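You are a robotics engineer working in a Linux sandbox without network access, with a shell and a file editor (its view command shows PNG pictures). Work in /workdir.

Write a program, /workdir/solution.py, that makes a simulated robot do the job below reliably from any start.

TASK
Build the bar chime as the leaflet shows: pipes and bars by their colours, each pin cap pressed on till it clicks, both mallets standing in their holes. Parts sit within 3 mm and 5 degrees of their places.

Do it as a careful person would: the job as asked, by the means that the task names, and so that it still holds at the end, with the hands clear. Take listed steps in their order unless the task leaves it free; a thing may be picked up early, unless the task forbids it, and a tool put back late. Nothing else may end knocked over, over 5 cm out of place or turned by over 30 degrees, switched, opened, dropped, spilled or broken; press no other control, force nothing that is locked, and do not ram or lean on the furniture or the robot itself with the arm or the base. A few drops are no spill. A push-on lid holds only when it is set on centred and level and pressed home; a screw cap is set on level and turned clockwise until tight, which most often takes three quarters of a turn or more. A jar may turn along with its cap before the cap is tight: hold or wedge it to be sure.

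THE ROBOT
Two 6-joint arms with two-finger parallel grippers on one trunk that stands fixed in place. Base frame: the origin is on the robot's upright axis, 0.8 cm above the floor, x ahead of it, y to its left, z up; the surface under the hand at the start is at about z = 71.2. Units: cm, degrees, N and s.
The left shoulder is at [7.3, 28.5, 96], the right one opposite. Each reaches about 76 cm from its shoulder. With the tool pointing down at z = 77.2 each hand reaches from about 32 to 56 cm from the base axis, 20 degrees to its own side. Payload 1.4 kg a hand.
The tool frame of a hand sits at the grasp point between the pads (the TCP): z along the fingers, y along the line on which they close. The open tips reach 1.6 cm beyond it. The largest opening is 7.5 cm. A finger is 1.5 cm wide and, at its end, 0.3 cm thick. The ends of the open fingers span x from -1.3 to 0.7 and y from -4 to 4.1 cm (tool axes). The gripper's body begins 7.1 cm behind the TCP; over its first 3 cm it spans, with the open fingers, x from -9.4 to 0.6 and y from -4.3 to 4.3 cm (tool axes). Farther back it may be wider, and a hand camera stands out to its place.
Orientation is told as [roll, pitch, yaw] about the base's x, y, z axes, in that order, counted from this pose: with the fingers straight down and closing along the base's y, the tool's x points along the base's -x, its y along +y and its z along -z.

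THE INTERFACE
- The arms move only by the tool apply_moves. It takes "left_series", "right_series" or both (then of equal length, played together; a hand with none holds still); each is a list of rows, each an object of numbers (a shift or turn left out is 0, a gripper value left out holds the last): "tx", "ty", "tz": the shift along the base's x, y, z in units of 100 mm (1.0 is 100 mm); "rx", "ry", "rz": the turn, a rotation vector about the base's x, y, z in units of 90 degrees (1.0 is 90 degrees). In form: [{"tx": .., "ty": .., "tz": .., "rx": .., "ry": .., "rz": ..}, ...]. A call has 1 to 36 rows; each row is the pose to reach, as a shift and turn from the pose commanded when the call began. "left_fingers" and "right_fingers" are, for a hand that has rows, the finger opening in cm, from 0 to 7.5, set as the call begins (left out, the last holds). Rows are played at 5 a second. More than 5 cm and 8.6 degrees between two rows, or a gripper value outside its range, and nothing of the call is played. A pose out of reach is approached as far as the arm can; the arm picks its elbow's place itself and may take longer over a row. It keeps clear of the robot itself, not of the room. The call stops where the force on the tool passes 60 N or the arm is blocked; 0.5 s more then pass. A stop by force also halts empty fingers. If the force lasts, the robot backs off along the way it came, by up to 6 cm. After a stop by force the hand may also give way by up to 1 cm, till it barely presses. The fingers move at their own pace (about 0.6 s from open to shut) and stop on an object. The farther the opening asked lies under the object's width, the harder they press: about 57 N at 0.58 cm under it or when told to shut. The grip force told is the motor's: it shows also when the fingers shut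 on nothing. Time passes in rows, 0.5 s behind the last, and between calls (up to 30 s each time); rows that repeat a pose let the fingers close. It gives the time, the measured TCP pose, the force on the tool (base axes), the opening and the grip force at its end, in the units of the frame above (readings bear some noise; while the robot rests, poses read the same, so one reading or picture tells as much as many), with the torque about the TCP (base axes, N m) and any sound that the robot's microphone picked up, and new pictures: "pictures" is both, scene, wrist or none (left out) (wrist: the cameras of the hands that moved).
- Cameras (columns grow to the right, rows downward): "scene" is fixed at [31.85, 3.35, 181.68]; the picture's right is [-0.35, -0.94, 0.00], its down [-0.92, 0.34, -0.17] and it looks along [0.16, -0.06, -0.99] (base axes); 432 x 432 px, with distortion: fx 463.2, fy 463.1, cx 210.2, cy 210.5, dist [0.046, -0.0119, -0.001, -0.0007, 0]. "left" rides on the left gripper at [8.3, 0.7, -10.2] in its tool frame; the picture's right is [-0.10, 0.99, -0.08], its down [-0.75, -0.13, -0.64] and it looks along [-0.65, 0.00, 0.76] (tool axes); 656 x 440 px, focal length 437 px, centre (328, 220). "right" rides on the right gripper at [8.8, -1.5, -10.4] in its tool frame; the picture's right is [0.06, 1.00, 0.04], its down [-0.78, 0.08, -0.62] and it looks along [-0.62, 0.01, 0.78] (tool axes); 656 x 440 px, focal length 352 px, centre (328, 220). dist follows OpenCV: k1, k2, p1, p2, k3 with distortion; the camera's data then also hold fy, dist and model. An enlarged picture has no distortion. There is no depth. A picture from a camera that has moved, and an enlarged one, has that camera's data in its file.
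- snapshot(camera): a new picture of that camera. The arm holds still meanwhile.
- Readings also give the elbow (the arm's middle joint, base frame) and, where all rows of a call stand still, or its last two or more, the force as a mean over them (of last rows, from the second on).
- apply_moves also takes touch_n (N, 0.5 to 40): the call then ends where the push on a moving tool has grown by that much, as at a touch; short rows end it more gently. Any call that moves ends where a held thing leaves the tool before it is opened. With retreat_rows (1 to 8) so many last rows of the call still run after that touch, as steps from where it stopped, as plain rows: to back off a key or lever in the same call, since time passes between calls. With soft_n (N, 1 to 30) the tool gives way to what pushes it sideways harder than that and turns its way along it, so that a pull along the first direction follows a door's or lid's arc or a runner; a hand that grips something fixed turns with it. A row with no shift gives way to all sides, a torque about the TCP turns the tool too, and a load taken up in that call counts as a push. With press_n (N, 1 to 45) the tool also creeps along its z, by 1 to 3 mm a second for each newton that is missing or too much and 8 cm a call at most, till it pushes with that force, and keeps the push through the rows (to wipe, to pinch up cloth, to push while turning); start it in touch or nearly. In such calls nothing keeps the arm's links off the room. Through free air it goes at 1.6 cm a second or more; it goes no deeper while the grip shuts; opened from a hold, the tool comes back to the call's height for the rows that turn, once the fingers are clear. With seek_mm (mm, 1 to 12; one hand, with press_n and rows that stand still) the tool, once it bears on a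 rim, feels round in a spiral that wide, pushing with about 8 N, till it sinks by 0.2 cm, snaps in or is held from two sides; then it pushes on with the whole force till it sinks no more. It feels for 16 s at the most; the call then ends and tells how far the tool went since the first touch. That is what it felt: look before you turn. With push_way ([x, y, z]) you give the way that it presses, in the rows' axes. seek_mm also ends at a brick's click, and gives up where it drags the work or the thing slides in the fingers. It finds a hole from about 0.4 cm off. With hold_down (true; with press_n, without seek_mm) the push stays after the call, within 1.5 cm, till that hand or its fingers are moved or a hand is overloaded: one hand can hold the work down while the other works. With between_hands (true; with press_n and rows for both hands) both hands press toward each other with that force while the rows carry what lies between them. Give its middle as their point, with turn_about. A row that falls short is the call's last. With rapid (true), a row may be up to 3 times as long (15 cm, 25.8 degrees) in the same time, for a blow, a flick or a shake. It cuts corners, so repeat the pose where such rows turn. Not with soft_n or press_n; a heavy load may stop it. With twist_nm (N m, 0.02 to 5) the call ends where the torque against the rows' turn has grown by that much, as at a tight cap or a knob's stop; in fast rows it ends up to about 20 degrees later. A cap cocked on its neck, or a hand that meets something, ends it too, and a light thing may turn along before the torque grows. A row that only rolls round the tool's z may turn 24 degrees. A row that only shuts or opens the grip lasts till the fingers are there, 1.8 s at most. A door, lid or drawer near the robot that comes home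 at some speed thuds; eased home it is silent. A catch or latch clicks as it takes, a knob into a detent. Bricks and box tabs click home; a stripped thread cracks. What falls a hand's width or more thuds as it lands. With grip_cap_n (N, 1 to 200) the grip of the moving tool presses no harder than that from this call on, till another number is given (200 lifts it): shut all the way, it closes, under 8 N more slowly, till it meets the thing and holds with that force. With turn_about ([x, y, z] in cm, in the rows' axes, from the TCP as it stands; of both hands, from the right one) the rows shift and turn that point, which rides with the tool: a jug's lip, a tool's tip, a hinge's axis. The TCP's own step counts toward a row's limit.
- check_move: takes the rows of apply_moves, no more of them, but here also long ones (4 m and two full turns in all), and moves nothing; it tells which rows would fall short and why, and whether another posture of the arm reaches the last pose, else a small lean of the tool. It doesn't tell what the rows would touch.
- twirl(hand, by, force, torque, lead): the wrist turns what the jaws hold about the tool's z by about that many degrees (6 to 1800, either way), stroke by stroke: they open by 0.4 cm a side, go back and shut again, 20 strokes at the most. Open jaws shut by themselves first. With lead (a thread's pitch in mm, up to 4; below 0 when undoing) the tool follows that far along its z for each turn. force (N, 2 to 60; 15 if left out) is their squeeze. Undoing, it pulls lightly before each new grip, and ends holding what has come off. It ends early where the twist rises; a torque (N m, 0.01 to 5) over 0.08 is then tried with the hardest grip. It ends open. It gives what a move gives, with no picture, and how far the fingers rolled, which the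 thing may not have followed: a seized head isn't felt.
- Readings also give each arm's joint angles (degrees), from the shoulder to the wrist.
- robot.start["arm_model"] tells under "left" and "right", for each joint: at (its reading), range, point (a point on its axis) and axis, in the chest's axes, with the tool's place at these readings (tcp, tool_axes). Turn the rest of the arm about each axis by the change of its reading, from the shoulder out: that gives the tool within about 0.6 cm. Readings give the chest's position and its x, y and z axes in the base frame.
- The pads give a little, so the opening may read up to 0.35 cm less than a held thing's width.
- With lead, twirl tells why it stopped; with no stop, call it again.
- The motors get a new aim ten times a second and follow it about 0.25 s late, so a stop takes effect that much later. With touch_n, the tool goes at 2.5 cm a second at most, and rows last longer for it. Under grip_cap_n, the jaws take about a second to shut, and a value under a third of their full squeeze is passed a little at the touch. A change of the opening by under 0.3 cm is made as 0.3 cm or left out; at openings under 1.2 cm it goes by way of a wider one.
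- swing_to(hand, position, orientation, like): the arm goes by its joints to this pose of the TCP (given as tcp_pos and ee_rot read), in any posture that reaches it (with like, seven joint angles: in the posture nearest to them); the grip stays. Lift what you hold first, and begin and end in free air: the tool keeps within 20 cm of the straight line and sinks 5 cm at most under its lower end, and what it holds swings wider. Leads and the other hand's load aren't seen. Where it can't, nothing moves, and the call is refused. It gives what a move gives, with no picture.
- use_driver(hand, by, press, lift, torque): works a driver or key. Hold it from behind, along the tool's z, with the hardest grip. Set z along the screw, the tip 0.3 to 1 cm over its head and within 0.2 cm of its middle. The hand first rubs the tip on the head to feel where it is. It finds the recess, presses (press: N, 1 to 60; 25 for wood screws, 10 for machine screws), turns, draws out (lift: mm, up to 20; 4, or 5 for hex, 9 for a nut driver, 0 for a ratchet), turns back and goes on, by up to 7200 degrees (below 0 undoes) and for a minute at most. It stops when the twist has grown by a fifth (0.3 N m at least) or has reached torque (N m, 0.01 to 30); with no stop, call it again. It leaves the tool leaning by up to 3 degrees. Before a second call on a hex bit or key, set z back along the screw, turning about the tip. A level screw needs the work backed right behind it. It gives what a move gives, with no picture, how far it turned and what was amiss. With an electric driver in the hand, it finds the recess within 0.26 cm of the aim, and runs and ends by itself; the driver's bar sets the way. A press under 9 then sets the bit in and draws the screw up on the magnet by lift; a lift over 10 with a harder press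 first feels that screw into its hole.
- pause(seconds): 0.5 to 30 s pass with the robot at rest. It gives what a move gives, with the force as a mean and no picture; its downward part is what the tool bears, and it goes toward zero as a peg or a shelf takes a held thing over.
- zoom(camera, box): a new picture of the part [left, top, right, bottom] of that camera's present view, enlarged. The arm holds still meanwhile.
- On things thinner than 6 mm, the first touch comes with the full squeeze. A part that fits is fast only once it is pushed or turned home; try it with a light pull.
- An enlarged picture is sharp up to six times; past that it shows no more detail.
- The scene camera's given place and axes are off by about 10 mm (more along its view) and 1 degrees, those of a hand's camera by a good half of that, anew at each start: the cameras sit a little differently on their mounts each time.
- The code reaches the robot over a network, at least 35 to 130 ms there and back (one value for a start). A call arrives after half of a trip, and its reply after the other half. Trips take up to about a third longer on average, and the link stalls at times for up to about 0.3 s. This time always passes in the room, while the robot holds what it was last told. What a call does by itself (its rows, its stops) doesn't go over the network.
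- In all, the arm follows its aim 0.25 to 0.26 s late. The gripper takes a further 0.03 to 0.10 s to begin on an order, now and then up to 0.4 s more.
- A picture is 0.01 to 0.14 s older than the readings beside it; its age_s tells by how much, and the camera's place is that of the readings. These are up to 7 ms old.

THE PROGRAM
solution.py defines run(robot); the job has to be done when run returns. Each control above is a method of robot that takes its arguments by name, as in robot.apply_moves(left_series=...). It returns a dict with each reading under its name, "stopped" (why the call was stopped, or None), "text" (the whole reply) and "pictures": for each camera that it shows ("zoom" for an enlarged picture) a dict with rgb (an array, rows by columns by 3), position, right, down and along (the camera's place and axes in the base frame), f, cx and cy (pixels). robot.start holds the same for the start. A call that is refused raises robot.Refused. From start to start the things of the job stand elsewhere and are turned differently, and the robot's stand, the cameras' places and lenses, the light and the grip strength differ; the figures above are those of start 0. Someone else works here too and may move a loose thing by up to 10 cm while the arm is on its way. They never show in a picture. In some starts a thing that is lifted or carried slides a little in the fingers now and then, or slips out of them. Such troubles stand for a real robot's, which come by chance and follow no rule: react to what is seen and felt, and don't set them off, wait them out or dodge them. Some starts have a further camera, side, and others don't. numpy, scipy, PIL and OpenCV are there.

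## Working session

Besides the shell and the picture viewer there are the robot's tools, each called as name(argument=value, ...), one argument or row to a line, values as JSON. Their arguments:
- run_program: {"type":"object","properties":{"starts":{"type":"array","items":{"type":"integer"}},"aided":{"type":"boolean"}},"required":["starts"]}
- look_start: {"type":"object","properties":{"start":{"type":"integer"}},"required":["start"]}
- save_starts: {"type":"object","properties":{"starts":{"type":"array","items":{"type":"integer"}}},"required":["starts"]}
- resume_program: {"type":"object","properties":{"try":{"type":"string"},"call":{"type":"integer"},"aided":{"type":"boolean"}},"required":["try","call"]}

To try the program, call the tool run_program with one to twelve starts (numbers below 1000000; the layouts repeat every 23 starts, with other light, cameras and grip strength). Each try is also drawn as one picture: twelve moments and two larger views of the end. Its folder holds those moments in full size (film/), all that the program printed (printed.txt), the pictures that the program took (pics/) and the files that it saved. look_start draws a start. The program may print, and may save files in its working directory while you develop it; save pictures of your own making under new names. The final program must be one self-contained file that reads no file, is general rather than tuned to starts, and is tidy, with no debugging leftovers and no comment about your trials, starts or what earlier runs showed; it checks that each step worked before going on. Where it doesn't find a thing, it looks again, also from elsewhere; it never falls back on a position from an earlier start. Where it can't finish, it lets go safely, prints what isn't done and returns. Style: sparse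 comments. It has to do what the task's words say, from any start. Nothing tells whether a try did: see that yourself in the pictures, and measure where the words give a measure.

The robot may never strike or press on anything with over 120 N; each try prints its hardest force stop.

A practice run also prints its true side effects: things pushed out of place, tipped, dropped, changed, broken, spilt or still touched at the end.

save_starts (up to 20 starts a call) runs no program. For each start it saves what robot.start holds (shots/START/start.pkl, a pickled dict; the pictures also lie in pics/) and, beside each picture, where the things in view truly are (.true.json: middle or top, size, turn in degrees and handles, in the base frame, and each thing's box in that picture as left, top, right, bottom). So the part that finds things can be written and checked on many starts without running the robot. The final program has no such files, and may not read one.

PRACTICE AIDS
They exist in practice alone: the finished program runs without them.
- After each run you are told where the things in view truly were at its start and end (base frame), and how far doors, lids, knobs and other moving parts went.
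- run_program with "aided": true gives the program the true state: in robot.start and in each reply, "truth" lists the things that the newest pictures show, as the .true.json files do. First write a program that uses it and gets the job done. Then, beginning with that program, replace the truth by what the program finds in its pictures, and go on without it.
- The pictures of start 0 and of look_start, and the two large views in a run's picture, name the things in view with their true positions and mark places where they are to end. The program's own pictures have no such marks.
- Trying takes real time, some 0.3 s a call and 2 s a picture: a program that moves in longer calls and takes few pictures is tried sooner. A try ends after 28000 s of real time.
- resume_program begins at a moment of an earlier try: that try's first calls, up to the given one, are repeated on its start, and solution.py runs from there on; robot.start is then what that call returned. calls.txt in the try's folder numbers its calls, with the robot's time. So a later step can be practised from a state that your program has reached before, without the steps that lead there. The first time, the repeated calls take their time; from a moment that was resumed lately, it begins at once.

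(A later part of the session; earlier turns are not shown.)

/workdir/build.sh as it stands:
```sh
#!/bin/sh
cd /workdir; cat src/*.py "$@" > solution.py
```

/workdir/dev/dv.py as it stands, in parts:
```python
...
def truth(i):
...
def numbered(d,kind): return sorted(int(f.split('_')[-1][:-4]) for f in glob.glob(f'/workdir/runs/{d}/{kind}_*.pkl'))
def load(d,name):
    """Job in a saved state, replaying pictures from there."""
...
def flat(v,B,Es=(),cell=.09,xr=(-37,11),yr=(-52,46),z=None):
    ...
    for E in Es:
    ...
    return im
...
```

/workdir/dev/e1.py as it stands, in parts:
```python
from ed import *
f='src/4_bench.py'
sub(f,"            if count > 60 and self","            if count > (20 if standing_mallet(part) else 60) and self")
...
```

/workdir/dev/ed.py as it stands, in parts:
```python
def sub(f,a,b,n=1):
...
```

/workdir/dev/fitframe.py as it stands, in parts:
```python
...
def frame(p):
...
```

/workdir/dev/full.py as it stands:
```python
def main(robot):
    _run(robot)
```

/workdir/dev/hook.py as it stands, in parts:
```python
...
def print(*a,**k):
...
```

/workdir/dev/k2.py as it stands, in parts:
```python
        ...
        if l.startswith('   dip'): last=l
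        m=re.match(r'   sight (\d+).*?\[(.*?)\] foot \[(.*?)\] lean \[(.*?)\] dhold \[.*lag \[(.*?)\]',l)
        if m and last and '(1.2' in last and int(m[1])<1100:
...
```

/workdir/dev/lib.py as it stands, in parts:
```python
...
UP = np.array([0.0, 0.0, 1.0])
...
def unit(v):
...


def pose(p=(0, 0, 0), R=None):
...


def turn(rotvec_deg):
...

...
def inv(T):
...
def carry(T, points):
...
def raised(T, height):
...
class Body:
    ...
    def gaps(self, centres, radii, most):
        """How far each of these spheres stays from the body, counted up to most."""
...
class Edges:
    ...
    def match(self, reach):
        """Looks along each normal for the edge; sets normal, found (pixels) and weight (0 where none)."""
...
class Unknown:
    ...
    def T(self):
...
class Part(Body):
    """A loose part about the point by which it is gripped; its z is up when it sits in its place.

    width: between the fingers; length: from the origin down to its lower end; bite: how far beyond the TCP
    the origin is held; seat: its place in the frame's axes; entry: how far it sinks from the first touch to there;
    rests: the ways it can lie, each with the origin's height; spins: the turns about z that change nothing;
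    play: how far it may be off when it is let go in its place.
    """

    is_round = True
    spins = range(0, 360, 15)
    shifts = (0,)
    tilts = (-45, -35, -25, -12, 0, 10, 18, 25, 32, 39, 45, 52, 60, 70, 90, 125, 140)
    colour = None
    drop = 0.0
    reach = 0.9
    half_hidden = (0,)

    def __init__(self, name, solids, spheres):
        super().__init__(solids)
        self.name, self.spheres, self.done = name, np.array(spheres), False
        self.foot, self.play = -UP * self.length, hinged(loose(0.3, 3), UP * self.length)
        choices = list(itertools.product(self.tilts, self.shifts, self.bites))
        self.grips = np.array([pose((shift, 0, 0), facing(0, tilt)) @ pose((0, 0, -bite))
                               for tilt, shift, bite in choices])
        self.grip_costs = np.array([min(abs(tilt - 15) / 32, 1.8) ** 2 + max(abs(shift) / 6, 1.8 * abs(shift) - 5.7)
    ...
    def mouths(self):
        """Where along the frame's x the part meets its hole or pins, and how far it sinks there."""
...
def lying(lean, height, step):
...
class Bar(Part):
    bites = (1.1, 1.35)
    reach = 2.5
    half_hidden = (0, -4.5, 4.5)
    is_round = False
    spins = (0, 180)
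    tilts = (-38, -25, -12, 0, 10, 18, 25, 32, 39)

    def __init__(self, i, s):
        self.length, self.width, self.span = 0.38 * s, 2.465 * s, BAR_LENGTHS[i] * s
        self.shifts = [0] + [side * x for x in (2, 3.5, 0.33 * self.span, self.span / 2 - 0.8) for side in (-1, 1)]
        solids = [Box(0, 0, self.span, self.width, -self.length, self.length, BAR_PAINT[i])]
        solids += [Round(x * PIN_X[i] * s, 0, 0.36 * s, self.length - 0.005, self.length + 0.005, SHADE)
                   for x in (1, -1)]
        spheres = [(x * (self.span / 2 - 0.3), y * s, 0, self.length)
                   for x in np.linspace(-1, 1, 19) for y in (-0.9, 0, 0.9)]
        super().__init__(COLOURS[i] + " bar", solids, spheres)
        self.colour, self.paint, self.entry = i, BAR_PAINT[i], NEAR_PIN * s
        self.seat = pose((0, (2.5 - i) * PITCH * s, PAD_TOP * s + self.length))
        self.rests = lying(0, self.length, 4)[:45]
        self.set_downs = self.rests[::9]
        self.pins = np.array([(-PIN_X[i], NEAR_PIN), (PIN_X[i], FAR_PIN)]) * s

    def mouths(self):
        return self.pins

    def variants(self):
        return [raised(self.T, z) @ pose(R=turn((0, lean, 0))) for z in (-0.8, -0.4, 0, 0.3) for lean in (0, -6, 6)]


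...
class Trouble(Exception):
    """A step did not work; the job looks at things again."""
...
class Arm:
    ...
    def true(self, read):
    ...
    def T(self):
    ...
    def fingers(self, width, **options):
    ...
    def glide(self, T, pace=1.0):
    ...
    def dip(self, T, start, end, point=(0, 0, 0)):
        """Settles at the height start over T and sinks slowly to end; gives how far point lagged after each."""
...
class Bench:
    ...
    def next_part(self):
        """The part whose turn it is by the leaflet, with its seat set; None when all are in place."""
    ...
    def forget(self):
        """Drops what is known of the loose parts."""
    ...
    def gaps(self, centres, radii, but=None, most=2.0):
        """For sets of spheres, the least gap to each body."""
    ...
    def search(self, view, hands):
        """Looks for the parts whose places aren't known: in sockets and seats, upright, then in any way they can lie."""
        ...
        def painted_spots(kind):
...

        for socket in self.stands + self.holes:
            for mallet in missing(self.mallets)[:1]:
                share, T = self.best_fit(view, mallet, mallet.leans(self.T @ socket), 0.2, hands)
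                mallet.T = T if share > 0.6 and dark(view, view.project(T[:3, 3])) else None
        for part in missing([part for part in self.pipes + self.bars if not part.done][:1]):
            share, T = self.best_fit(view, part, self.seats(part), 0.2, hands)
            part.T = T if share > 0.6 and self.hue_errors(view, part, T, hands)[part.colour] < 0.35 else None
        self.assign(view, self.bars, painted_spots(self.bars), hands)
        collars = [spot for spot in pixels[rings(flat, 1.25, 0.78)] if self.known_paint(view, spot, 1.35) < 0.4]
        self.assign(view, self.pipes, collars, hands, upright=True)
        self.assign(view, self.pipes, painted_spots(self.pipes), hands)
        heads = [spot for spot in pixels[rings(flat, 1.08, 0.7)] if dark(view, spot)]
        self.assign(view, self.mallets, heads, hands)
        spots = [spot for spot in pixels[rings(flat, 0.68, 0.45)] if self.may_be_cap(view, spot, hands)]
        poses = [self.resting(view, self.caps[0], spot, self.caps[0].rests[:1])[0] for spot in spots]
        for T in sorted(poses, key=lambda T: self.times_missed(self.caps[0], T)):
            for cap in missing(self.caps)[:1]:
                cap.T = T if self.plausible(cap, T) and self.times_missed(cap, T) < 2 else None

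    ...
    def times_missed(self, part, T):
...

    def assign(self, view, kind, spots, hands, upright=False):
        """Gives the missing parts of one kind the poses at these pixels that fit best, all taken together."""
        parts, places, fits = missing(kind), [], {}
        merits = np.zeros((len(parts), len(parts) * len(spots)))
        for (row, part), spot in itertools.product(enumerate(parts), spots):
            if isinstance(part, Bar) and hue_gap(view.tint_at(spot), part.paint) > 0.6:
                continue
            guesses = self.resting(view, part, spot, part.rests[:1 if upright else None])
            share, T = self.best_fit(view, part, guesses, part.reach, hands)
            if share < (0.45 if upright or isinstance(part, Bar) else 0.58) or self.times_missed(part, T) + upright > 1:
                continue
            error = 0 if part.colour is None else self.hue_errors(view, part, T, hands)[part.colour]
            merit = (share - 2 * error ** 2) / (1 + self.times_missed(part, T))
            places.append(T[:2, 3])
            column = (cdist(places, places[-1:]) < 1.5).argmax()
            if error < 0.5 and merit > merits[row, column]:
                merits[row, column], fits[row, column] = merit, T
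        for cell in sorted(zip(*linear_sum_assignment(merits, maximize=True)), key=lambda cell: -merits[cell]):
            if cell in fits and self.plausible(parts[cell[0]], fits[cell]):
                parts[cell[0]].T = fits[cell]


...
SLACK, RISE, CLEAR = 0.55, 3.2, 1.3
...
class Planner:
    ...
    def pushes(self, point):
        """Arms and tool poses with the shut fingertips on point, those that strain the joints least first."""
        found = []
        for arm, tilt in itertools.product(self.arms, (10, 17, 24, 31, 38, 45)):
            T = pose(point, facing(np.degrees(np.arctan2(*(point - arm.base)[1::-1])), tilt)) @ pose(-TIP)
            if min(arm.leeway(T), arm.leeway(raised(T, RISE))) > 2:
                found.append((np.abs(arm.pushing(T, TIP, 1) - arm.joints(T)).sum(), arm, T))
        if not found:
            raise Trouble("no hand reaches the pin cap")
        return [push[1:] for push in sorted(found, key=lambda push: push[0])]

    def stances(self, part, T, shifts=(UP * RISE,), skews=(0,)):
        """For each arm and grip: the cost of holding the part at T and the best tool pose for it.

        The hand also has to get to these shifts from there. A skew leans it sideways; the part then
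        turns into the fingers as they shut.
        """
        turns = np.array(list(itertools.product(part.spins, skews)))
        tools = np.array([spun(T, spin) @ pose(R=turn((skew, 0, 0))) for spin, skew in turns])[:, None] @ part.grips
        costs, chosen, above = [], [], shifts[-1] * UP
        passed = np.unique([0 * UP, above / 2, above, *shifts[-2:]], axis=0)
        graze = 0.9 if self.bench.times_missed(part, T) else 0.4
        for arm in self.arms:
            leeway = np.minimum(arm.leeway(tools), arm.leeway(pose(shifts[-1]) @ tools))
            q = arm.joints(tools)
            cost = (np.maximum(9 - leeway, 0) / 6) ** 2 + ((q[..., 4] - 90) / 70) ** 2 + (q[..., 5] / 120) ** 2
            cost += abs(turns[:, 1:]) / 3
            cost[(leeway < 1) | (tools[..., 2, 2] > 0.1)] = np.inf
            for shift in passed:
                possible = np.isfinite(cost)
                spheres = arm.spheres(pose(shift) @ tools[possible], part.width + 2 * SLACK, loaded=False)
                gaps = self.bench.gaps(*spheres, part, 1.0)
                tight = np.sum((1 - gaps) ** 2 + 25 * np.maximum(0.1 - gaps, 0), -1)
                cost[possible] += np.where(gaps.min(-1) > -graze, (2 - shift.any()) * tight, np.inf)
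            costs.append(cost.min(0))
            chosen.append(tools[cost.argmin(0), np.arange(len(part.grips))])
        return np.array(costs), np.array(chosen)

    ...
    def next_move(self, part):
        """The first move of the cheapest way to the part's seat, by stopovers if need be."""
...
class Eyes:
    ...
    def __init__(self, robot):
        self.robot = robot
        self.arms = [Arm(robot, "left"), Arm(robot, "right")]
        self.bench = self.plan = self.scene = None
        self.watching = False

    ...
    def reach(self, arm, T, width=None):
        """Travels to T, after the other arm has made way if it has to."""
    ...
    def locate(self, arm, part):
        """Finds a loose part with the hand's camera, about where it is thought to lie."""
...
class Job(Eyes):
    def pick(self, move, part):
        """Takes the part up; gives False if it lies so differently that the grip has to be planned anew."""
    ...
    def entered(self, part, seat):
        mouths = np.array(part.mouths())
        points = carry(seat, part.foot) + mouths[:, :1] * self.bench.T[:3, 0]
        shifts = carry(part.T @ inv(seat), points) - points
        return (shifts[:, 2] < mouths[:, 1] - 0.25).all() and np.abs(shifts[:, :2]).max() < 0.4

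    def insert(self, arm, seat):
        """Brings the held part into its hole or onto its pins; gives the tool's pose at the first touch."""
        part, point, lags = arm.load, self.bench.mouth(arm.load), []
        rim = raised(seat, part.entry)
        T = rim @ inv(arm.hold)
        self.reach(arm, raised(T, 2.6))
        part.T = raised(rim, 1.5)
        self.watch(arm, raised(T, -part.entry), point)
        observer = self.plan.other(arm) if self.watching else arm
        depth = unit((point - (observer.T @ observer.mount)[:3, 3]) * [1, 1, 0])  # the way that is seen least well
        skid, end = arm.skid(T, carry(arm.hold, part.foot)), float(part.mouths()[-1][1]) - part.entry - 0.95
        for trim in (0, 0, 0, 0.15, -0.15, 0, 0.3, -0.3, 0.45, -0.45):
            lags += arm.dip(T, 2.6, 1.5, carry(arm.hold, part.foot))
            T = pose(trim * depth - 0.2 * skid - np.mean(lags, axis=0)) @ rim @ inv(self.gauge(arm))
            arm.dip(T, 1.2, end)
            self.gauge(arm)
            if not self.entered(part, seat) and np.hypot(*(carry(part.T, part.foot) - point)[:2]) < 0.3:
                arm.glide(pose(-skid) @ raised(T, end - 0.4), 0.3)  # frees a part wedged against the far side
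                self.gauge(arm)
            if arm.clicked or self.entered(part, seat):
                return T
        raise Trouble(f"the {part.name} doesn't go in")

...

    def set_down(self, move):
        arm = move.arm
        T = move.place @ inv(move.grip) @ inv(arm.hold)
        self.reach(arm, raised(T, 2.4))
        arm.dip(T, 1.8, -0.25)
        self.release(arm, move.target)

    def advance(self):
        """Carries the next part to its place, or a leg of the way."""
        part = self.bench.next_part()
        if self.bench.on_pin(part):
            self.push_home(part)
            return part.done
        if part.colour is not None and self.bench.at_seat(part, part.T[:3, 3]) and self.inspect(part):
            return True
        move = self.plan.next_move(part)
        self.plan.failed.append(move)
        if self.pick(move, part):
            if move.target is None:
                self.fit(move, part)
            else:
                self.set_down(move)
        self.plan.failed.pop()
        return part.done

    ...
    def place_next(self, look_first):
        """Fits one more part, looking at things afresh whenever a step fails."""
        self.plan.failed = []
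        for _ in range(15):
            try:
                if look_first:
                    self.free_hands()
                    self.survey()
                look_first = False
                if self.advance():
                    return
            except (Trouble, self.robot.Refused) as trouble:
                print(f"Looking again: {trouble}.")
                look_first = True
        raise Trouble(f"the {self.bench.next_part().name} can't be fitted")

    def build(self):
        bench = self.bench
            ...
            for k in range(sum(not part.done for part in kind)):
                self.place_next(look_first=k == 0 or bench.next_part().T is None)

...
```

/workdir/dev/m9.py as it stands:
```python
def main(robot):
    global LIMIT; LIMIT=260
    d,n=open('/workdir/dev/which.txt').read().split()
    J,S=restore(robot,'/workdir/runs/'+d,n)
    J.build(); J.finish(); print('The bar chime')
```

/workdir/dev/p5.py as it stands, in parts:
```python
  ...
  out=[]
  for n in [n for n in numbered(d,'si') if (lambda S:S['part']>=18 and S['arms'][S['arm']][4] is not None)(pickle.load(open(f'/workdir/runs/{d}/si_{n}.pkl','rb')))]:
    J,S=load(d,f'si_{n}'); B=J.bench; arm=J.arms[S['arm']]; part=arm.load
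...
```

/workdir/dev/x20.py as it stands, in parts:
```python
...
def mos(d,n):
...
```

```bash
cd /workdir/dev && cat > k3.py <<'E'
from dv import *
arr=lambda s:np.array([float(x) for x in s.split()])
for f in sorted(glob.glob('/workdir/runs/03[2567]_start*/log.txt')):
    d=f.split('/')[-2]; cur=None; last=None; sis=numbered(d,'si')
    for l in open(f):
        m=re.match(r'(\d+) (\w+)',l)
        if m: cur=l.strip() if m[2]=='mallet' else None; fails=[]
        if l.startswith('   dip'): last=l
        m=re.match(r'   sight (\d+).*?\[(.*?)\] foot \[(.*?)\] lean \[(.*?)\] dhold \[.*lag \[(.*?)\]',l)
        if m and cur:
            foot=arr(m[3])
            if last and '(1.2' in last and foot[2]>-.4: fails.append(foot)
            last=None
            if foot[2]<-1.8:
                n=max(k for k in sis if k<int(m[1])); S=pickle.load(open(f'/workdir/runs/{d}/si_{n}.pkl','rb'))
                J,S=load(d,f'si_{n}'); o=J.arms[1-S['arm']]; eye=(o.T@o.mount)[:3,3]; ray=S['args'][0]-eye; dep=unit(ray*[1,1,0]); side=np.cross(UP,dep); tan=-ray[2]/np.hypot(*ray[:2])
                print(d[:3],d[9:],' '.join(cur.split()[:4]).replace('mallet ','').ljust(16),S['watching'],'dist %.0f el %.0f'%(np.linalg.norm(ray),np.degrees(np.arctan(tan))),m[2].split(', ')[2:4],'bias %.2f side %.2f'%(foot@dep,foot@side),'est',np.array([-x[2]/tan for x in fails]))
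                cur=None
E
python k3.py
```

```text
032 29 645 left (40,    True dist 54 el 22 ['0.64', '0.66'] bias -0.07 side 0.10 est []
032 29 712 left (50,    True dist 64 el 14 ['0.57', '0.0'] bias -0.09 side 0.10 est [1.27]
032 31 547 left (60,    True dist 54 el 32 ['0.75', '0.0'] bias -0.06 side -0.01 est []
032 31 614 right (50,   True dist 64 el 32 ['0.0', '0.72'] bias -0.07 side -0.01 est []
032 34 585 left (50,    True dist 54 el 22 ['0.76', '0.58'] bias -0.02 side 0.07 est []
032 34 622 right (60,   True dist 45 el 45 ['0.0', '0.0'] bias 0.12 side -0.06 est []
032 49 505 left (50,    True dist 64 el 32 ['0.32', '0.0'] bias 0.14 side -0.01 est []
032 49 562 right (60,   True dist 54 el 32 ['0.0', '0.0'] bias -0.12 side -0.02 est [0.05 0.06 0.56]
035 46 492 left (70,    True dist 54 el 32 ['0.53', '0.0'] bias -0.06 side 0.09 est []
035 46 569 right (50,   True dist 54 el 32 ['0.0', '0.0'] bias 0.05 side -0.11 est [0.59]
035 48 520 left (60,    True dist 54 el 32 ['0.0', '0.0'] bias 0.28 side -0.03 est []
035 48 567 right (50,   True dist 54 el 32 ['0.44', '0.54'] bias 0.13 side -0.06 est []
035 50 564 left (60,    True dist 54 el 32 ['0.83', '0.0'] bias -0.10 side 0.06 est []
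035 50 631 right (50,   True dist 54 el 32 ['0.0', '0.0'] bias 0.26 side 0.08 est [0.11 0.13 0.1 ]
035 51 563 left (70,    True dist 64 el 32 ['0.67', '0.0'] bias 0.06 side 0.01 est []
035 51 600 right (50,   True dist 54 el 32 ['0.0', '0.0'] bias 0.03 side 0.01 est []
035 53 608 left (40,    True dist 64 el 22 ['0.0', '0.0'] bias -0.10 side -0.00 est [0.37]
035 53 689 left (50,    True dist 64 el 14 ['0.0', '0.0'] bias 0.03 side 0.09 est []
035 54 502 left (60,    True dist 54 el 32 ['0.64', '0.0'] bias -0.05 side 0.05 est []
035 54 539 right (50,   True dist 54 el 32 ['0.0', '0.0'] bias 0.11 side 0.02 est [0.08]
035 55 499 left (50,    True dist 54 el 32 ['0.0', '0.0'] bias 0.08 side -0.01 est []
035 55 537 right (50,   True dist 54 el 32 ['0.18', '0.62'] bias 0.04 side -0.06 est []
035 57 550 left (50,    True dist 37 el 22 ['0.6', '1.0'] bias -0.02 side 0.09 est [-0.1   0.51]
035 57 617 right (60,   True dist 45 el 45 ['0.0', '0.0'] bias 0.11 side -0.08 est [0.07]
036 72 626 left (60,    True dist 64 el 32 ['0.95', '0.0'] bias 0.37 side -0.00 est []
036 75 654 left (40,    True dist 54 el 22 ['0.2', '0.59'] bias -0.08 side -0.05 est [-0.]
036 78 639 left (60,    True dist 54 el 32 ['0.0', '0.0'] bias 0.22 side 0.06 est []
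036 78 687 right (60,   True dist 45 el 32 ['0.0', '0.0'] bias 0.09 side 0.01 est [0.02]
037 71 811 left (60,    True dist 54 el 32 ['0.0', '0.0'] bias -0.01 side -0.02 est [0.03 0.03]
037 71 870 right (50,   True dist 54 el 32 ['0.82', '0.64'] bias 0.01 side -0.09 est []
037 73 739 left (60,    True dist 54 el 32 ['0.0', '0.0'] bias -0.03 side 0.04 est []
037 73 788 right (50,   True dist 45 el 32 ['0.0', '0.0'] bias 0.25 side -0.08 est []
037 74 632 left (70,    True dist 64 el 32 ['0.71', '1.0'] bias -0.07 side 0.03 est []
037 74 681 right (50,   True dist 54 el 32 ['1.0', '0.68'] bias 0.04 side -0.09 est []
037 76 725 left (40,    True dist 64 el 22 ['0.0', '0.73'] bias 0.10 side 0.12 est [0.   0.   0.02]
037 76 802 left (50,    True dist 64 el 14 ['0.0', '0.0'] bias 0.21 side -0.04 est [-0.24 -0.32 -0.28]
037 77 725 left (60,    True dist 54 el 32 ['0.8', '0.0'] bias 0.03 side 0.01 est []
037 77 764 right (50,   True dist 45 el 32 ['0.8', '0.0'] bias -0.08 side -0.07 est [-0.06 -0.06]
037 80 701 left (50,    True dist 64 el 22 ['0.43', '0.69'] bias 0.01 side 0.05 est []
037 80 760 right (60,   True dist 45 el 45 ['0.0', '0.0'] bias 0.30 side -0.11 est [0.13 0.16 0.14 0.16 0.17 0.15]
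037 80 872 left (50,    True dist 64 el 14 ['0.0', '0.0'] bias 0.03 side -0.01 est [-0.2]
037 93 790 left (50,    True dist 64 el 22 ['0.3', '0.91'] bias 0.02 side 0.00 est []
037 93 829 left (80,    True dist 64 el 14 ['0.62', '0.0'] bias -0.12 side -0.08 est []
```

```bash
cd /workdir/dev && cat ed.py; cat u1.py; ls ms | wc -l; python - <<'E'
import re,glob,numpy as np
arr=lambda s:np.array([float(x) for x in s.split()])
out={}
for f in sorted(glob.glob('/workdir/runs/03[2567]_start*/log.txt')):
    last=None
    for l in open(f):
        m=re.match(r'(\d+) (\w+ )?(pipe|bar|cap|mallet)',l)
        if m: cur=m[3]
        if l.startswith('   dip'): last=l
        m=re.match(r'   sight (\d+).*?\[(.*?)\] foot \[(.*?)\]',l)
        if m:
            if last and '(1.2' in last: out.setdefault(cur,[]).append(arr(m[3])[2])
            last=None
for k,v in out.items():
    b=np.arange(-1.8,.3,.1); print(k,[(round(x,1),int(n)) for x,n in zip(b.tolist(),np.histogram(v,b)[0]) if n])
E
```

```text
def sub(f,a,b,n=1):
    f='/workdir/'+f; s=open(f).read(); assert s.count(a)>=1,(f,a); open(f,'w').write(s.replace(a,b,n))
def between(f,a,b,new):
    f='/workdir/'+f; s=open(f).read(); i=s.index(a); j=s.index(b,i+1) if b else len(s); open(f,'w').write(s[:i]+new+s[j:])
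from dv import *
ims=[];lab=[]
for name,v,B in mosaics(sys.argv[1] if len(sys.argv)>1 else '*'):
    t0=time.time(); B.search(v,[]); tr=truth(int(name[4:6])%23); out=[]
    for p in B.parts:
        if p.done: continue
        if p.T is None: out.append('MISSING '+p.name); continue
        c=carry(p.T,(p.low+p.high)/2); E=Edges(v,p,B.bodies(),3); E.match(2)
        d=min([np.linalg.norm(c-t['centre']) for t in tr if set(p.name.split())<=set(t['name'].split())]+[99])
        if isinstance(p,Cap): ims.append(crop(v,[],p.T[:3,3],24,1.2))
        elif d>1.6 or E.support()<.65 or p.T[2,2]<.995: out.append(f"{p.name} {E.support()*100:.0f}"+(f'!{d:.1f}' if d>1.6 else '')+(f'^{np.degrees(np.arccos(p.T[2,2])):.0f}' if p.T[2,2]<.999 else ''))
    print(name,f'{time.time()-t0:.0f}s',*out,sep=' | ')
mont(ims,30,out='/workdir/m%s.png'%(sys.argv[2] if len(sys.argv)>2 else ''))
179
pipe [(-1.0, 10), (-0.9, 34), (-0.8, 52), (-0.7, 35), (-0.6, 13), (-0.5, 11), (-0.4, 6), (-0.3, 1), (-0.2, 6), (-0.1, 2), (0.0, 2)]
bar [(-1.7, 3), (-1.6, 5), (-1.5, 30), (-1.4, 48), (-1.3, 37), (-1.2, 18), (-1.1, 6), (-1.0, 1), (-0.9, 4), (0.0, 1)]
cap [(-0.9, 26), (-0.8, 39), (-0.7, 28), (-0.6, 20), (-0.5, 12), (-0.4, 5), (-0.3, 7), (-0.2, 3), (0.1, 1)]
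mallet [(-1.2, 1), (-1.1, 2), (-1.0, 3), (-0.9, 11), (-0.8, 8), (-0.7, 7), (-0.6, 5), (-0.5, 3), (-0.4, 3), (-0.3, 2), (-0.2, 7), (-0.1, 14), (0.0, 7)]
```

```bash
cd /workdir/dev && python - <<'E'
from ed import *
sub('src/7_job.py','''        return (shifts[:, 2] < mouths[:, 1] - 0.25).all() and np.abs(shifts[:, :2]).max() < 0.4''',
'''        depth = 0.38 if isinstance(part, Mallet) else 0.25
        return (shifts[:, 2] < mouths[:, 1] - depth).all() and np.abs(shifts[:, :2]).max() < 0.45''')
sub('src/7_job.py','for trim in (0, 0, 0, 0.15, -0.15, 0, 0.3, -0.3, 0.45, -0.45):','for trim in (0, 0, 0.15, 0, -0.15, 0.3, 0.1, -0.3, 0.4, -0.1, 0.2, -0.4, 0):')
sub('src/2_kit.py','''        self.rests = lying(0, self.length, 4)[:45]
        self.set_downs = self.rests[::9]
''','''        flat = lying(0, self.length, 4)[:self.usual]
        self.rests = flat + [(R @ turn((90, 0, 0)), self.width / 2) for R, _ in flat]
        self.set_downs = flat[::9]
''')
sub('src/2_kit.py','''    reach = 2.5
''','''    reach = 2.5
    usual = 45
''')
sub('src/2_kit.py','''    reach = 0.9
''','''    reach = 0.9
    usual = 1
''')
sub('src/2_kit.py','''rests: the ways it can lie, each with the origin's height; spins: the turns about z that change nothing;
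    play: how far it may be off when it is let go in its place.''','''rests: the ways it can lie, each with the origin's height, so many usual ones first; spins: the turns about z
    that change nothing; play: how far it may be off when it is let go in its place.''')
sub('src/4_bench.py','''        self.assign(view, self.bars, painted_spots(self.bars), hands)
''','''        self.assign(view, self.bars, painted_spots(self.bars), hands, as_usual=True)
''')
sub('src/4_bench.py','''hands, upright=True)
        self.assign(view, self.pipes, painted_spots(self.pipes), hands)
''','''hands, as_usual=True)
        for kind in (self.bars, self.pipes):
            self.assign(view, kind, painted_spots(kind), hands)
''')
sub('src/4_bench.py','hands, upright=False):','hands, as_usual=False):')
sub('src/4_bench.py','part.rests[:1 if upright else None]','part.rests[:part.usual if as_usual else None]')
sub('src/4_bench.py','(0.45 if upright or isinstance(part, Bar) else 0.58) or self.times_missed(part, T) + upright > 1','(0.45 if as_usual or isinstance(part, Bar) else 0.58) or self.times_missed(part, T) + as_usual > 1')
sub('src/5_plan.py','''            costs.append(cost.min(0))
''','''            if len(skews) > 1:  # the hand's camera should see what it is about to take
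                sight_lines = np.linspace(T[:3, 3], (raised(tools, RISE) @ arm.mount)[..., :3, 3], 16, axis=-2)
                cost += 3 * (self.bench.frame.gaps(sight_lines[..., 2:, :], 0.4, 1).min(-1) < 0)
            costs.append(cost.min(0))
''')
sub('src/5_plan.py','''    def stances(self''','''    def stroke(self, bar):
        """An arm, a tool pose at the upper edge of a bar that stands on its edge, and the freer way to push it."""
        strokes = []
        for x, side in itertools.product((0, -4, 4), (1, -1)):
            way = 2.2 * side * unit(bar.T[:3, 2] * [1, 1, 0])
            fallen = carry(bar.T, bar.spheres[:, :3] * [1, 0, 0]) + way - UP * 0.8
            room = np.sum(self.bench.gaps(fallen, 0.4, bar, 1.5))
            with suppress(Trouble):
                for arm, T in self.pushes(carry(bar.T, (x, 0, 0)) + UP * 0.5):
                    spheres = arm.spheres(np.array([pose(k * way) @ T for k in (-1, 0, 1)]), 0)
                    gap = self.bench.gaps(*spheres, bar, 0.8).min()
                    strokes += [(room + gap - abs(x) / 20, arm, T, way)] * int(gap > 0.1)
        if not strokes:
            self.bench.misses.append((bar.name, bar.T[:3, 3]))
            raise Trouble(f"no hand gets to the {bar.name}")
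        return max(strokes, key=lambda stroke: stroke[0])[1:]

    def stances(self''')
sub('src/5_plan.py','"no hand reaches the pin cap"','"no fingertip gets there"')
sub('src/7_job.py','''    def set_down(self''','''    def tip_over(self, bar):
        """Pushes a bar that has landed on its edge over onto its face."""
        arm, T, way = self.plan.stroke(bar)
        self.reach(arm, raised(T, RISE), 7.5)
        planned = bar.T
        self.locate(arm, bar)
        T = pose((bar.T - planned)[:3, 3]) @ T
        arm.fingers(0)
        arm.dip(pose(-way) @ T, 2.4, 0)
        for end in (T, raised(T, RISE)):
            arm.glide(pose(way) @ end, 0.5)
        bar.T = None

    def set_down(self''')
sub('src/7_job.py','''        move = self.plan.next_move(part)
''','''        if isinstance(part, Bar) and part.T[2, 2] < 0.5:
            self.tip_over(part)
            return False
        move = self.plan.next_move(part)
''')
sub('src/7_job.py','''                if look_first:
''','''                if look_first or self.bench.next_part().T is None:
''')
sub('src/7_job.py','look_first=k == 0 or bench.next_part().T is None)','look_first=k == 0)')
E
cat ../src/*.py > lib.py; python x20.py 037_92:293 037_92:318; cat u_new.cmp | head -5; head -3 u_new1.txt u_new2.txt; wc -l u_new1.txt u_new2.txt; tail -1 u_new1.txt
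```

```text
037_92:293 orab -5.6,29.5,-6.6; yelb -13.4,20.2,-6.6; greb ?; blub -14.7,-0.6,-6.6; purb -19.6,-0.0,-6.6; pinc -20.1,-33.9,-6.9; pinc -19.4,-20.4,-6.9; pinc -19.7,-42.9,-8.3; pinc -25.3,-33.7,-8.3; pinc -26.8,-25.0,-8.3; pinc -26.0,-16.0,-8.3; malm -1.0,-23.5,8.3; malm -1.0,-32.6,8.4
037_92:318 orab -5.4,29.3,-5.7^90; yelb -13.4,20.2,-6.6; greb -13.4,31.4,-6.5; blub -14.7,-0.6,-6.6; purb -19.6,-0.0,-6.6; pinc -19.4,-20.4,-6.9; pinc -20.1,-33.9,-6.9; pinc -19.7,-42.9,-8.3; pinc -25.3,-33.7,-8.3; pinc -26.8,-25.0,-8.3; pinc -26.0,-16.0,-8.3; malm -1.0,-23.5,8.3; malm -1.0,-32.6,8.3
007_00_000
007_01_000
007_02_000
007_03_000
007_04_000
==> u_new1.txt <==
007_00_000 | 12s
007_02_000 | 10s | blue pipe 61
007_04_000 | 9s | green pipe 59

==> u_new2.txt <==
007_01_000 | 12s
007_03_000 | 12s
007_05_000 | 8s
 102 u_new1.txt
  77 u_new2.txt
 179 total
036_78_618 | 1s | mallet 95!1.6 | mallet 96!2.1
```

View /workdir/m.png

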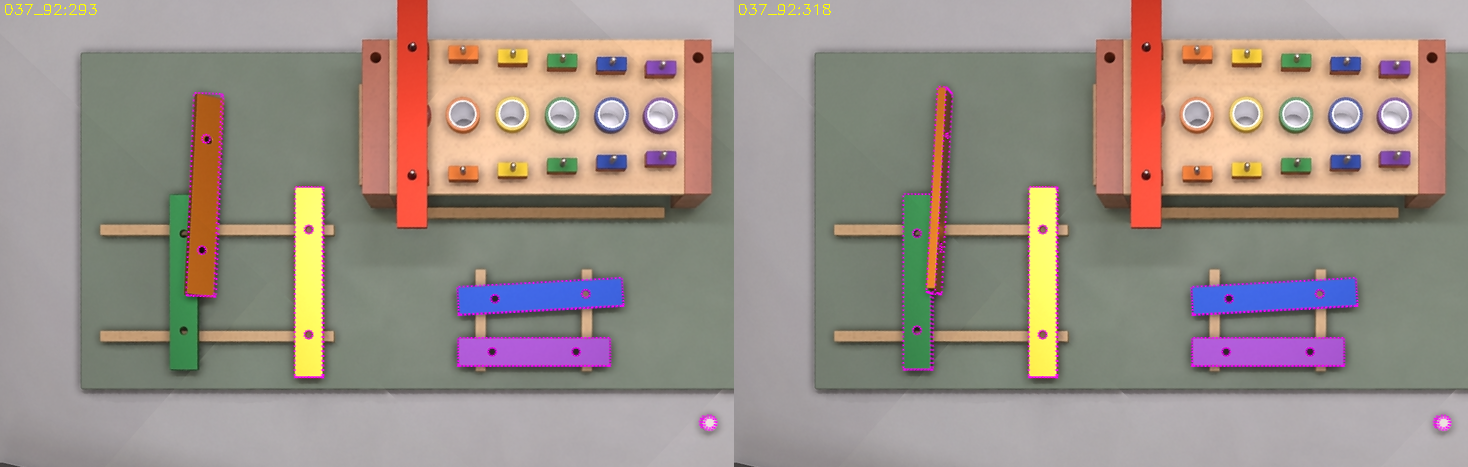

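```bash
cd /workdir; echo "037_start92 318" > dev/which.txt; sed -i 's/LIMIT=260/LIMIT=90/' dev/m9.py; ./build.sh dev/hook.py dev/m9.py; cd dev; python - <<'E'
from x20 import *
J,v=mos('037_start92',318); B=J.bench; B.forget(); B.search(v,[])
t=time.time(); arm,T,way=J.plan.stroke(B.bars[1]); print(arm.side,carry(inv(B.T),T[:3,3]),way@B.T[:3,:3],np.degrees(np.arccos(-T[2,2])),time.time()-t)
E
(python u1.py '0[012]*' a > u_n1.txt 2>&1; python u1.py '03*' b > u_n2.txt 2>&1) > /dev/null 2>&1 &
```

```text
left [-5.14 29.24 -3.52] [-0.12 -2.2   0.  ] 10.000000000000012 0.08870482444763184
```

resume_program(
  try="037_start92",
  call=318,
)

```text
start 92: the program ran to its end; ended at 763 s after 90 calls; force stops 0; side effects: the hand isn't clear of chime bar3; picture: runs/038_start92/film.png
truly, at the start (base frame, cm): red collared pipe middle [51.0, -21.6, 76.2], turned 129.0 degrees; red tone bar middle [36.2, 27.7, 73.9], turned -77.0 degrees; orange collared pipe middle [44.9, -17.2, 75.8], turned 15.0 degrees; orange tone bar middle [33.6, 38.5, 73.9], turned -77.0 degrees; yellow collared pipe middle [52.0, -26.5, 75.4], turned -105.0 degrees; yellow tone bar middle [37.5, 22.3, 73.9], turned -77.0 degrees; green collared pipe middle [44.3, -24.9, 74.9], turned 45.0 degrees; green tone bar middle [34.9, 33.1, 73.9], turned -77.0 degrees; blue collared pipe middle [57.3, -32.7, 74.7], turned -78.0 degrees; blue tone bar middle [41.0, 1.9, 73.9], turned -164.0 degrees; purple collared pipe middle [48.1, -32.6, 74.3], turned 22.0 degrees; purple tone bar middle [36.0, 1.3, 73.9], turned -167.0 degrees; chime mallet middle [59.6, -17.4, 81.2], turned -77.0 degrees; chime mallet middle [61.7, -26.0, 81.2], turned -77.0 degrees; pin cap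 middle [33.4, -15.8, 71.9], turned 47.0 degrees; pin cap middle [41.0, -18.4, 73.2], turned -14.0 degrees
truly, at the end (base frame, cm): red tone bar middle [52.6, 15.9, 82.3], turned -77.0 degrees; orange collared pipe middle [53.6, 11.8, 78.3], turned 14.0 degrees; orange tone bar middle [53.6, 11.8, 82.3], turned 103.0 degrees; yellow collared pipe middle [54.6, 7.8, 78.7], turned -47.0 degrees; yellow tone bar middle [54.6, 7.8, 82.3], turned -77.0 degrees; green collared pipe middle [55.5, 3.8, 79.1], turned 85.0 degrees; green tone bar middle [55.4, 3.9, 82.3], turned -77.0 degrees; blue collared pipe middle [56.5, -0.2, 79.4], turned -18.0 degrees; blue tone bar middle [41.0, 1.9, 73.9], turned -164.0 degrees; purple collared pipe middle [57.4, -4.2, 79.8], turned 51.0 degrees; purple tone bar middle [36.0, 1.3, 73.9], turned -167.0 degrees; chime mallet middle [59.6, -17.4, 81.2], turned -77.0 degrees; chime mallet middle [61.6, -26.0, 81.2], turned -77.0 degrees; pin cap middle [33.4, -15.8, 71.9], turned 47.0 degrees; pin cap middle [41.0, -18.4, 73.2], turned -14.0 degrees; pin cap middle [34.8, -24.6, 71.9], turned -131.0 degrees
     ~~~~^^^^^
  File "solution.py", line 2179, in main
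    J.build(); J.finish(); print('The bar chime')
    ~~~~~~~^^
  File "solution.py", line 2038, in build
    self.place_next(look_first=k == 0)
    ~~~~~~~~~~~~~~~^^^^^^^^^^^^^^^^^^^
  File "solution.py", line 2027, in place_next
    if self.advance():
       ~~~~~~~~~~~~^^
  File "solution.py", line 2135, in <lambda>
    old=getattr(cls,name); setattr(cls,name,lambda *a,**k:f(old,*a,**k))
                                                          ~^^^^^^^^^^^^
  File "solution.py", line 2174, in _
    REC.save(); return old(J)
                       ~~~^^^
  File "solution.py", line 1998, in advance
    self.fit(move, part)
    ~~~~~~~~^^^^^^^^^^^^
  File "solution.py", line 1941, in fit
    elif not self.sits(arm, part):
             ~~~~~~~~~^^^^^^^^^^^
  File "solution.py", line 1913, in sits
    share = self.sight(arm, part, part.play)
  File "solution.py", line 2135, in <lambda>
    old=getattr(cls,name); setattr(cls,name,lambda *a,**k:f(old,*a,**k))
                                                          ~^^^^^^^^^^^^
  File "solution.py", line 2166, in _
    return old(J,arm,part,spread)
  File "solution.py", line 2135, in <lambda>
    old=getattr(cls,name); setattr(cls,name,lambda *a,**k:f(old,*a,**k))
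                                                          ~^^^^^^^^^^^^
  File "solution.py", line 2140, in _
    h=arm.hold; r=old(J,arm,part,spread); k=[i for i,e in enumerate(_ES) if e[0] is part.T][0]; _,J.Es,Ts,U=_ES[k]; [x.put(T) for x,T in zip(U,Ts)]; alt='ALT' if k and _ES[k-1][3][0].things[0] is part else ''; overlay(f'o{now():03d}',J.Es); f=(0,0,-part.length)
                  ~~~^^^^^^^^^^^^^^^^^^^
  File "solution.py", line 1788, in sight
    views = [self.look(arm, middle, span)]
             ~~~~~~~~~^^^^^^^^^^^^^^^^^^^
  File "solution.py", line 1602, in look
    return self.close_up(arm.side, arm.T @ arm.mount, point, span)
           ~~~~~~~~~~~~~^^^^^^^^^^^^^^^^^^^^^^^^^^^^^^^^^^^^^^^^^^
  File "solution.py", line 1597, in close_up
    else self.picture(camera)
         ~~~~~~~~~~~~^^^^^^^^
  File "solution.py", line 1585, in picture
    return View(self.robot.snapshot(camera=camera)["pictures"][camera])
                ~~~~~~~~~~~~~~~~~~~^^^^^^^^^^^^^^^
  File "solution.py", line 2087, in f
    if len(s.log)>LIMIT: raise RuntimeError('dev call limit')
                         ^^^^^^^^^^^^^^^^^^^^^^^^^^^^^^^^^^^^
RuntimeError: dev call limit

calls 91 real 152 cpu 20 MB 273
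```

```bash
cd /workdir/dev && grep -v "dip\|kept" ../runs/038_start92/log.txt | cut -c1-200 | head -12; python - <<'E'
from dv import *
for i in range(12):
    t=truth(i); y=[x['yaw'] for x in t if 'mallet' in x['name']][0]
    print(i,y,[int((x['yaw']-y+180)%360-180) for x in t if 'bar' in x['name']])
print(truth(0)[1]); t=json.load(open('/workdir/shots/0/pics/000_scene.true.json')); print(t.keys() if isinstance(t,dict) else '')
E
```

```text
SURVEY 328 orab -5,29,-5.7^90; yelb -13,20,-6.6; greb -13,31,-6.5; blub -15,-1,-6.6; purb -20,-0,-6.6; pinc -19,-20,-6.9; pinc -20,-34,-6.9; pinc -20,-43,-8.3; pinc -25,-34,-8.3; pinc -27,-25,-8.3; pi
SURVEY 344 orab -5,28,-6.6; yelb -13,20,-6.6; greb -13,31,-6.6; blub -15,-1,-6.6; purb -20,-0,-6.6; pinc -19,-20,-6.9; pinc -20,-34,-6.9; pinc -25,-34,-8.3; pinc -20,-43,-8.3; pinc -27,-25,-8.3; pinc 
344 orange bar left (25, 2, 1.1)  631.5
   moved [-0.05  0.07 -0.17] width -0.07 hold [ 0.18  0.   -0.03  0.    0.05  0.  ]
   sight 357  [0.96, 0.95, 0.92, 0.82] foot [-0.01 -0.16  1.69] lean [0.1 0.5] dhold [-0.  -0.   0.   0.4 -0.2 -0.4] lag [-0.04  0.01  0.09]
   sight 361  [0.98, 0.9, 0.87, 0.82] foot [-0.06  0.02 -1.48] lean [ 0.4 -0.6] dhold [-0.  -0.   0.  -0.5 -0.   0.3] lag [-0.05 -0.01  0.07]
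   sight 366  [0.97, 0.96, 0.89, 0.82] foot [-0.08  0.02 -1.8 ] lean [ 0.2 -0.7] dhold  lag [-0.1   0.01 -0.56]
366 yellow bar left (25, -2, 1.1)  680.8
   moved [ 0.19 -0.05  0.12] width -0.07 hold [ 0.1   0.   -0.12  0.    0.04 -0.  ]
   sight 379  [0.96, 0.9, 0.9, 0.83] foot [-0.12 -0.09  1.29] lean [ 0.4 -0.2] dhold [-0.   0.   0.  -0.  -0.1 -0.3] lag [-0.14  0.11 -0.22]
   sight 383  [1.0, 0.91, 0.88, 0.84] foot [-0.07  0.07 -1.15] lean [ 0.6 -0.3] dhold [-0.   0.   0.  -0.1 -0.  -0. ] lag [-0.12  0.07 -0.05]
   sight 388  [1.0, 0.89, 0.89, 0.84] foot [-0.08  0.04 -1.78] lean [ 0.3 -0.6] dhold  lag [-0.08  0.02 -0.34]
0 -77.0 [0, 0, 0, 0, -87, -90]
1 -90.0 [0, 0, 0, 0, -90, -94]
2 -98.0 [0, 0, 0, 0, -98, -93]
3 -86.0 [0, 0, 0, 0, -72, -72]
4 -75.0 [0, 0, 0, 0, -84, 88]
5 -78.0 [0, 0, 0, 0, 97, -83]
6 -57.0 [0, 0, 0, 0, -83, -95]
7 -79.0 [0, 0, 0, 0, -90, -96]
8 -86.0 [0, 0, 0, 0, -87, -85]
9 -82.0 [0, 0, 0, 0, -90, 90]
10 -85.0 [0, 0, 0, 0, 98, 90]
11 -59.0 [0, 0, 0, 0, -99, -99]
{'name': 'red tone bar', 'centre': [36.2, 27.7, 73.9], 'size': [2.5, 19.1, 0.8], 'yaw': -77.0, 'tilt': 0, 'foot_top_z': [73.5, 74.3], 'box': [81, 267, 135, 344]}
dict_keys(['time_s', 'things'])
```

```bash
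cd /workdir/dev && cat p2.py | head -30; time python p2.py "range(12)" 2>&1 | cut -c1-330; wc -l u_n1.txt u_n2.txt
```

```text
from dv import *
Arm.play=fake_play
def desc(m,part):
    k=int(np.abs(part.grips-m.grip).sum((1,2)).argmin()); t,s,b=list(itertools.product(part.tilts,part.shifts,part.bites))[k]
    return f"{m.arm.side[0]}{t}"+(f"s{s}" if s else '')+('b' if b!=part.bites[0] else '')
for i in eval(sys.argv[1]):
    t0=time.time(); J=true_job(i); B=J.bench; P=J.plan; out=[]
    for part in B.parts:
        d=[]
        try:
            for _ in range(5):
                m=P.next_move(part); a=m.arm; w=P.other(a); d.append(desc(m,part))
                target=m.place@inv(m.grip); point=carry(target,(0,0,part.entry-part.drop-part.length))
                J.reach(a,raised(m.pick,RISE),part.width+2*SLACK); a.glide(m.pick); a.load,a.hold=part,inv(m.grip); a.width=part.width
                [a.glide(pose(s)@m.pick) for s in B.lift_off(part)]; d[-1]+=f'[{np.hypot(*B.lift_off(part)[-1][:2]):.1f}]'.replace('[0.0]','')+'.'
                J.reach(a,raised(m.place,part.entry-part.drop+1 if m.target is None else 2)); d[-1]=d[-1][:-1]; part.T=a.T@a.hold
                if m.target is None:
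                    J.watch(a,m.place,point)
                    if not J.watching: d[-1]+='?'
                    else: e=(w.T@w.mount)[:3,3]-point; d[-1]+=f'({abs(unit(e)@m.place[:3,1]):.1f})'
                a.glide(m.place); a.load=None; part.T=target; a.width=part.width+2*SLACK; a.glide(raised(m.place,RISE))
                if m.target is None: break
        except Trouble as e:
            d.append(str(e))
            for a in J.arms: a.load=None; a.aim=a.read=a.forward([0,*FOLDED])
        part.T=B.T@part.seat; part.done=True; out.append('>'.join(d))
    print(i,' | '.join(' '.join(out[a:b]) for a,b in ((0,6),(6,12),(12,18),(18,20))),J.robot.rows,round(time.time()-t0))
0 r52(0.9) l39(0.9) r45(1.0) r39(1.0) r39(0.9) r32(0.9) | l10s-2(0.9) l25s2(0.8) l25s-2(0.8) l39s2(0.8) r32s-2(0.9) r32s-2(0.9) | r32(1.0) r25(0.9) r32(0.9) r25(0.9) l32(0.9) l18(0.9) | r50(0.6) l70(0.8) 1488 14
1 l45(0.8) r52(0.8) r52(0.9) l39(1.0) r39(0.9) r32(1.0) | l18s-2(1.0) l18s-2(1.0) l18s-2(0.9) l25s-2(0.8) r39s2(0.8) r32s-2(1.0) | l18(1.0) r25(0.9) l32(0.9) r25(0.9) l10(0.9) l0(0.8) | r50(0.7) l60(0.5) 1641 13
2 r0>l32(0.9) l45(0.9) r45(0.9) r39(0.9) r32(0.9) r32(0.9) | l25s-2(1.0) l25s-2(0.9) l32s-2(1.0) l32s-2(1.0) r32s-2(0.9) r25s-2(0.9) | l25(0.8) r25(1.0) l32(1.0) r18(0.9) l18(0.9) l18(0.8) | r50(0.7) l60(0.4) 1650 15
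3 l52(0.9) l52(0.9) l25(1.0) l25(0.9) r52(1.0) l32(0.9) | l10s-2(1.0) l18s-2(1.0) l18s-2(0.9) l18s-2(0.8) l25s-2(0.8) l39s2(0.8) | l18(0.8) l32(0.9) l25(0.9) r32(1.0) l10(0.8) l10b(0.8) | r60(0.7) l50(0.5) 1559 19
4 l52(0.9) l32(0.9) r45(0.9) l39(0.9) r39(0.9) r32(0.9) | l10s-2(1.0) l18s2(0.8) l18s-2(0.8) l32s2(0.8) l32s-2(0.8) r32s-2(0.9) | r32(1.0) r32(0.9) r32(0.9) r25(0.9) r39(0.8) l0(0.9) | r50(0.6) l60(0.5) 1505 13
5 r60(0.8) r52(0.9) r45(1.0) r45(0.9) r39(0.9) r32(0.9) | l10s-2(0.9) l25s2(0.8) l25s-2(0.8) l39s2(0.8) l39s-2(0.9) r32s-2(0.9) | r32(1.0) r25(0.9) r32(0.9) r25(0.9) l25(0.9) l18(0.9) | r60(0.5) r90(0.9) 1448 15
6 l10(0.9) l45(1.0) l18(0.9) l39(0.9) r60(0.8) l25(0.9) | l-12[5.0](0.7) l0s-2[1.0](0.8) l0s-3.5b[0.5](0.8) l0b[5.5](0.7) l0s-2(0.6) l10s-2(0.6) | l18(0.9) l32(0.9) l25(1.0) l39(0.9) l0(0.9) l0(0.9) | l60(0.8) l40(0.4) 1542 14
7 l39(0.8) l25(0.9) l-12(0.8) l25(0.9) l18(0.9) l18(0.9) | l10s2(0.9) l10s2(0.9) l10s-2(0.9) l10s-2(0.9) l10s-2(0.9) l10s-2(0.8) | l0(0.9) l10(1.0) l0(0.8) l18(1.0) l0(0.9) l0(0.9) | l50(0.9) l40(0.9) 1541 16
8 l39(0.9) r52(0.9) l39(0.9) r39(0.9) l32(0.9) r32(1.0) | l18s-2(0.9) l18s-2(0.9) l18s-2(0.9) l25s-2(0.9) r32s-2(0.9) r32s-2(0.9) | l32(1.0) r25(1.0) r32(1.0) r25(1.0) l10(1.0) l0(0.8) | r50(0.6) l60(0.6) 1679 15
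9 l45(0.9) l45(0.9) r52(0.8) l39(1.0) l25(0.9) l25(0.9) | l10s-2(0.9) l10s-2(0.9) l10s-2(0.9) l18s-2(0.9) r39s-2(1.0) l25s-2(0.9) | l18(1.0) l32(1.0) l25(1.0) r32(1.0) l0(0.9) l0(0.9) | r50(0.7) l50(0.6) 1629 14
10 l32(0.9) l45(0.9) l39(0.9) r45(0.9) l25(0.9) l25(1.0) | l10s-2(1.0) l10s-2(1.0) l10s-2(1.0) l18s-2(0.9) l18s-2(0.9) r32s-2(0.9) | l18(1.0) l32(0.9) l25(1.0) r25(1.0) l0(0.9) l0(0.8) | r50(0.7) l50(0.4) 1653 14
11 l39(0.8) l60(1.0) r52(0.9) l25(1.0) l45(0.9) r45(0.9) | l0s2(0.9) l10s8.063284600290721[5.0](0.8) l10s2(0.8) l18s6.882169495310281[0.5](0.8) r39s-2(0.9) l32s-2(0.8) | l39(0.9) r39(0.9) r39(0.9) r39(0.9) l25(0.9) l10(1.0) | r60(0.6) l50(0.7) 1644 13
 106 u_n1.txt
  73 u_n2.txt
 179 total
real	2m54.537s
user	4m12.772s
sys	0m2.970s
```

```bash
cd /workdir/dev && diff <(cat u_new1.txt u_new2.txt | sed 's/ | [0-9]*s//' | sort) <(cat u_n1.txt u_n2.txt | sed 's/ | [0-9]*s//' | sort); python - <<'E'
from dv import *
for d,n in (('037_start76',105),):
    n=min(numbered(d,'st'),key=lambda k:abs(k-n)); J,S=load(d,f'st_{n}'); p=J.bench.next_part(); m=J.plan.next_move(p)
    eye=(raised(m.pick,RISE)@m.arm.mount)[:3,3]
    print(n,p.name,m.arm.side,np.degrees(np.arccos(-m.pick[2,2])),m.target is None,carry(inv(J.bench.T),[p.T[:3,3],eye]),J.bench.frame.gaps(np.linspace(p.T[:3,3],eye,16),0,2).min())
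E
cd ..; ./build.sh dev/hook.py dev/full.py; cp -r src dev/src_039
```

```text
105 yellow pipe left 11.989743468114646 True [[ -4.09 -18.61  -2.75]
 [  1.98 -15.56  12.47]] 2.0
```

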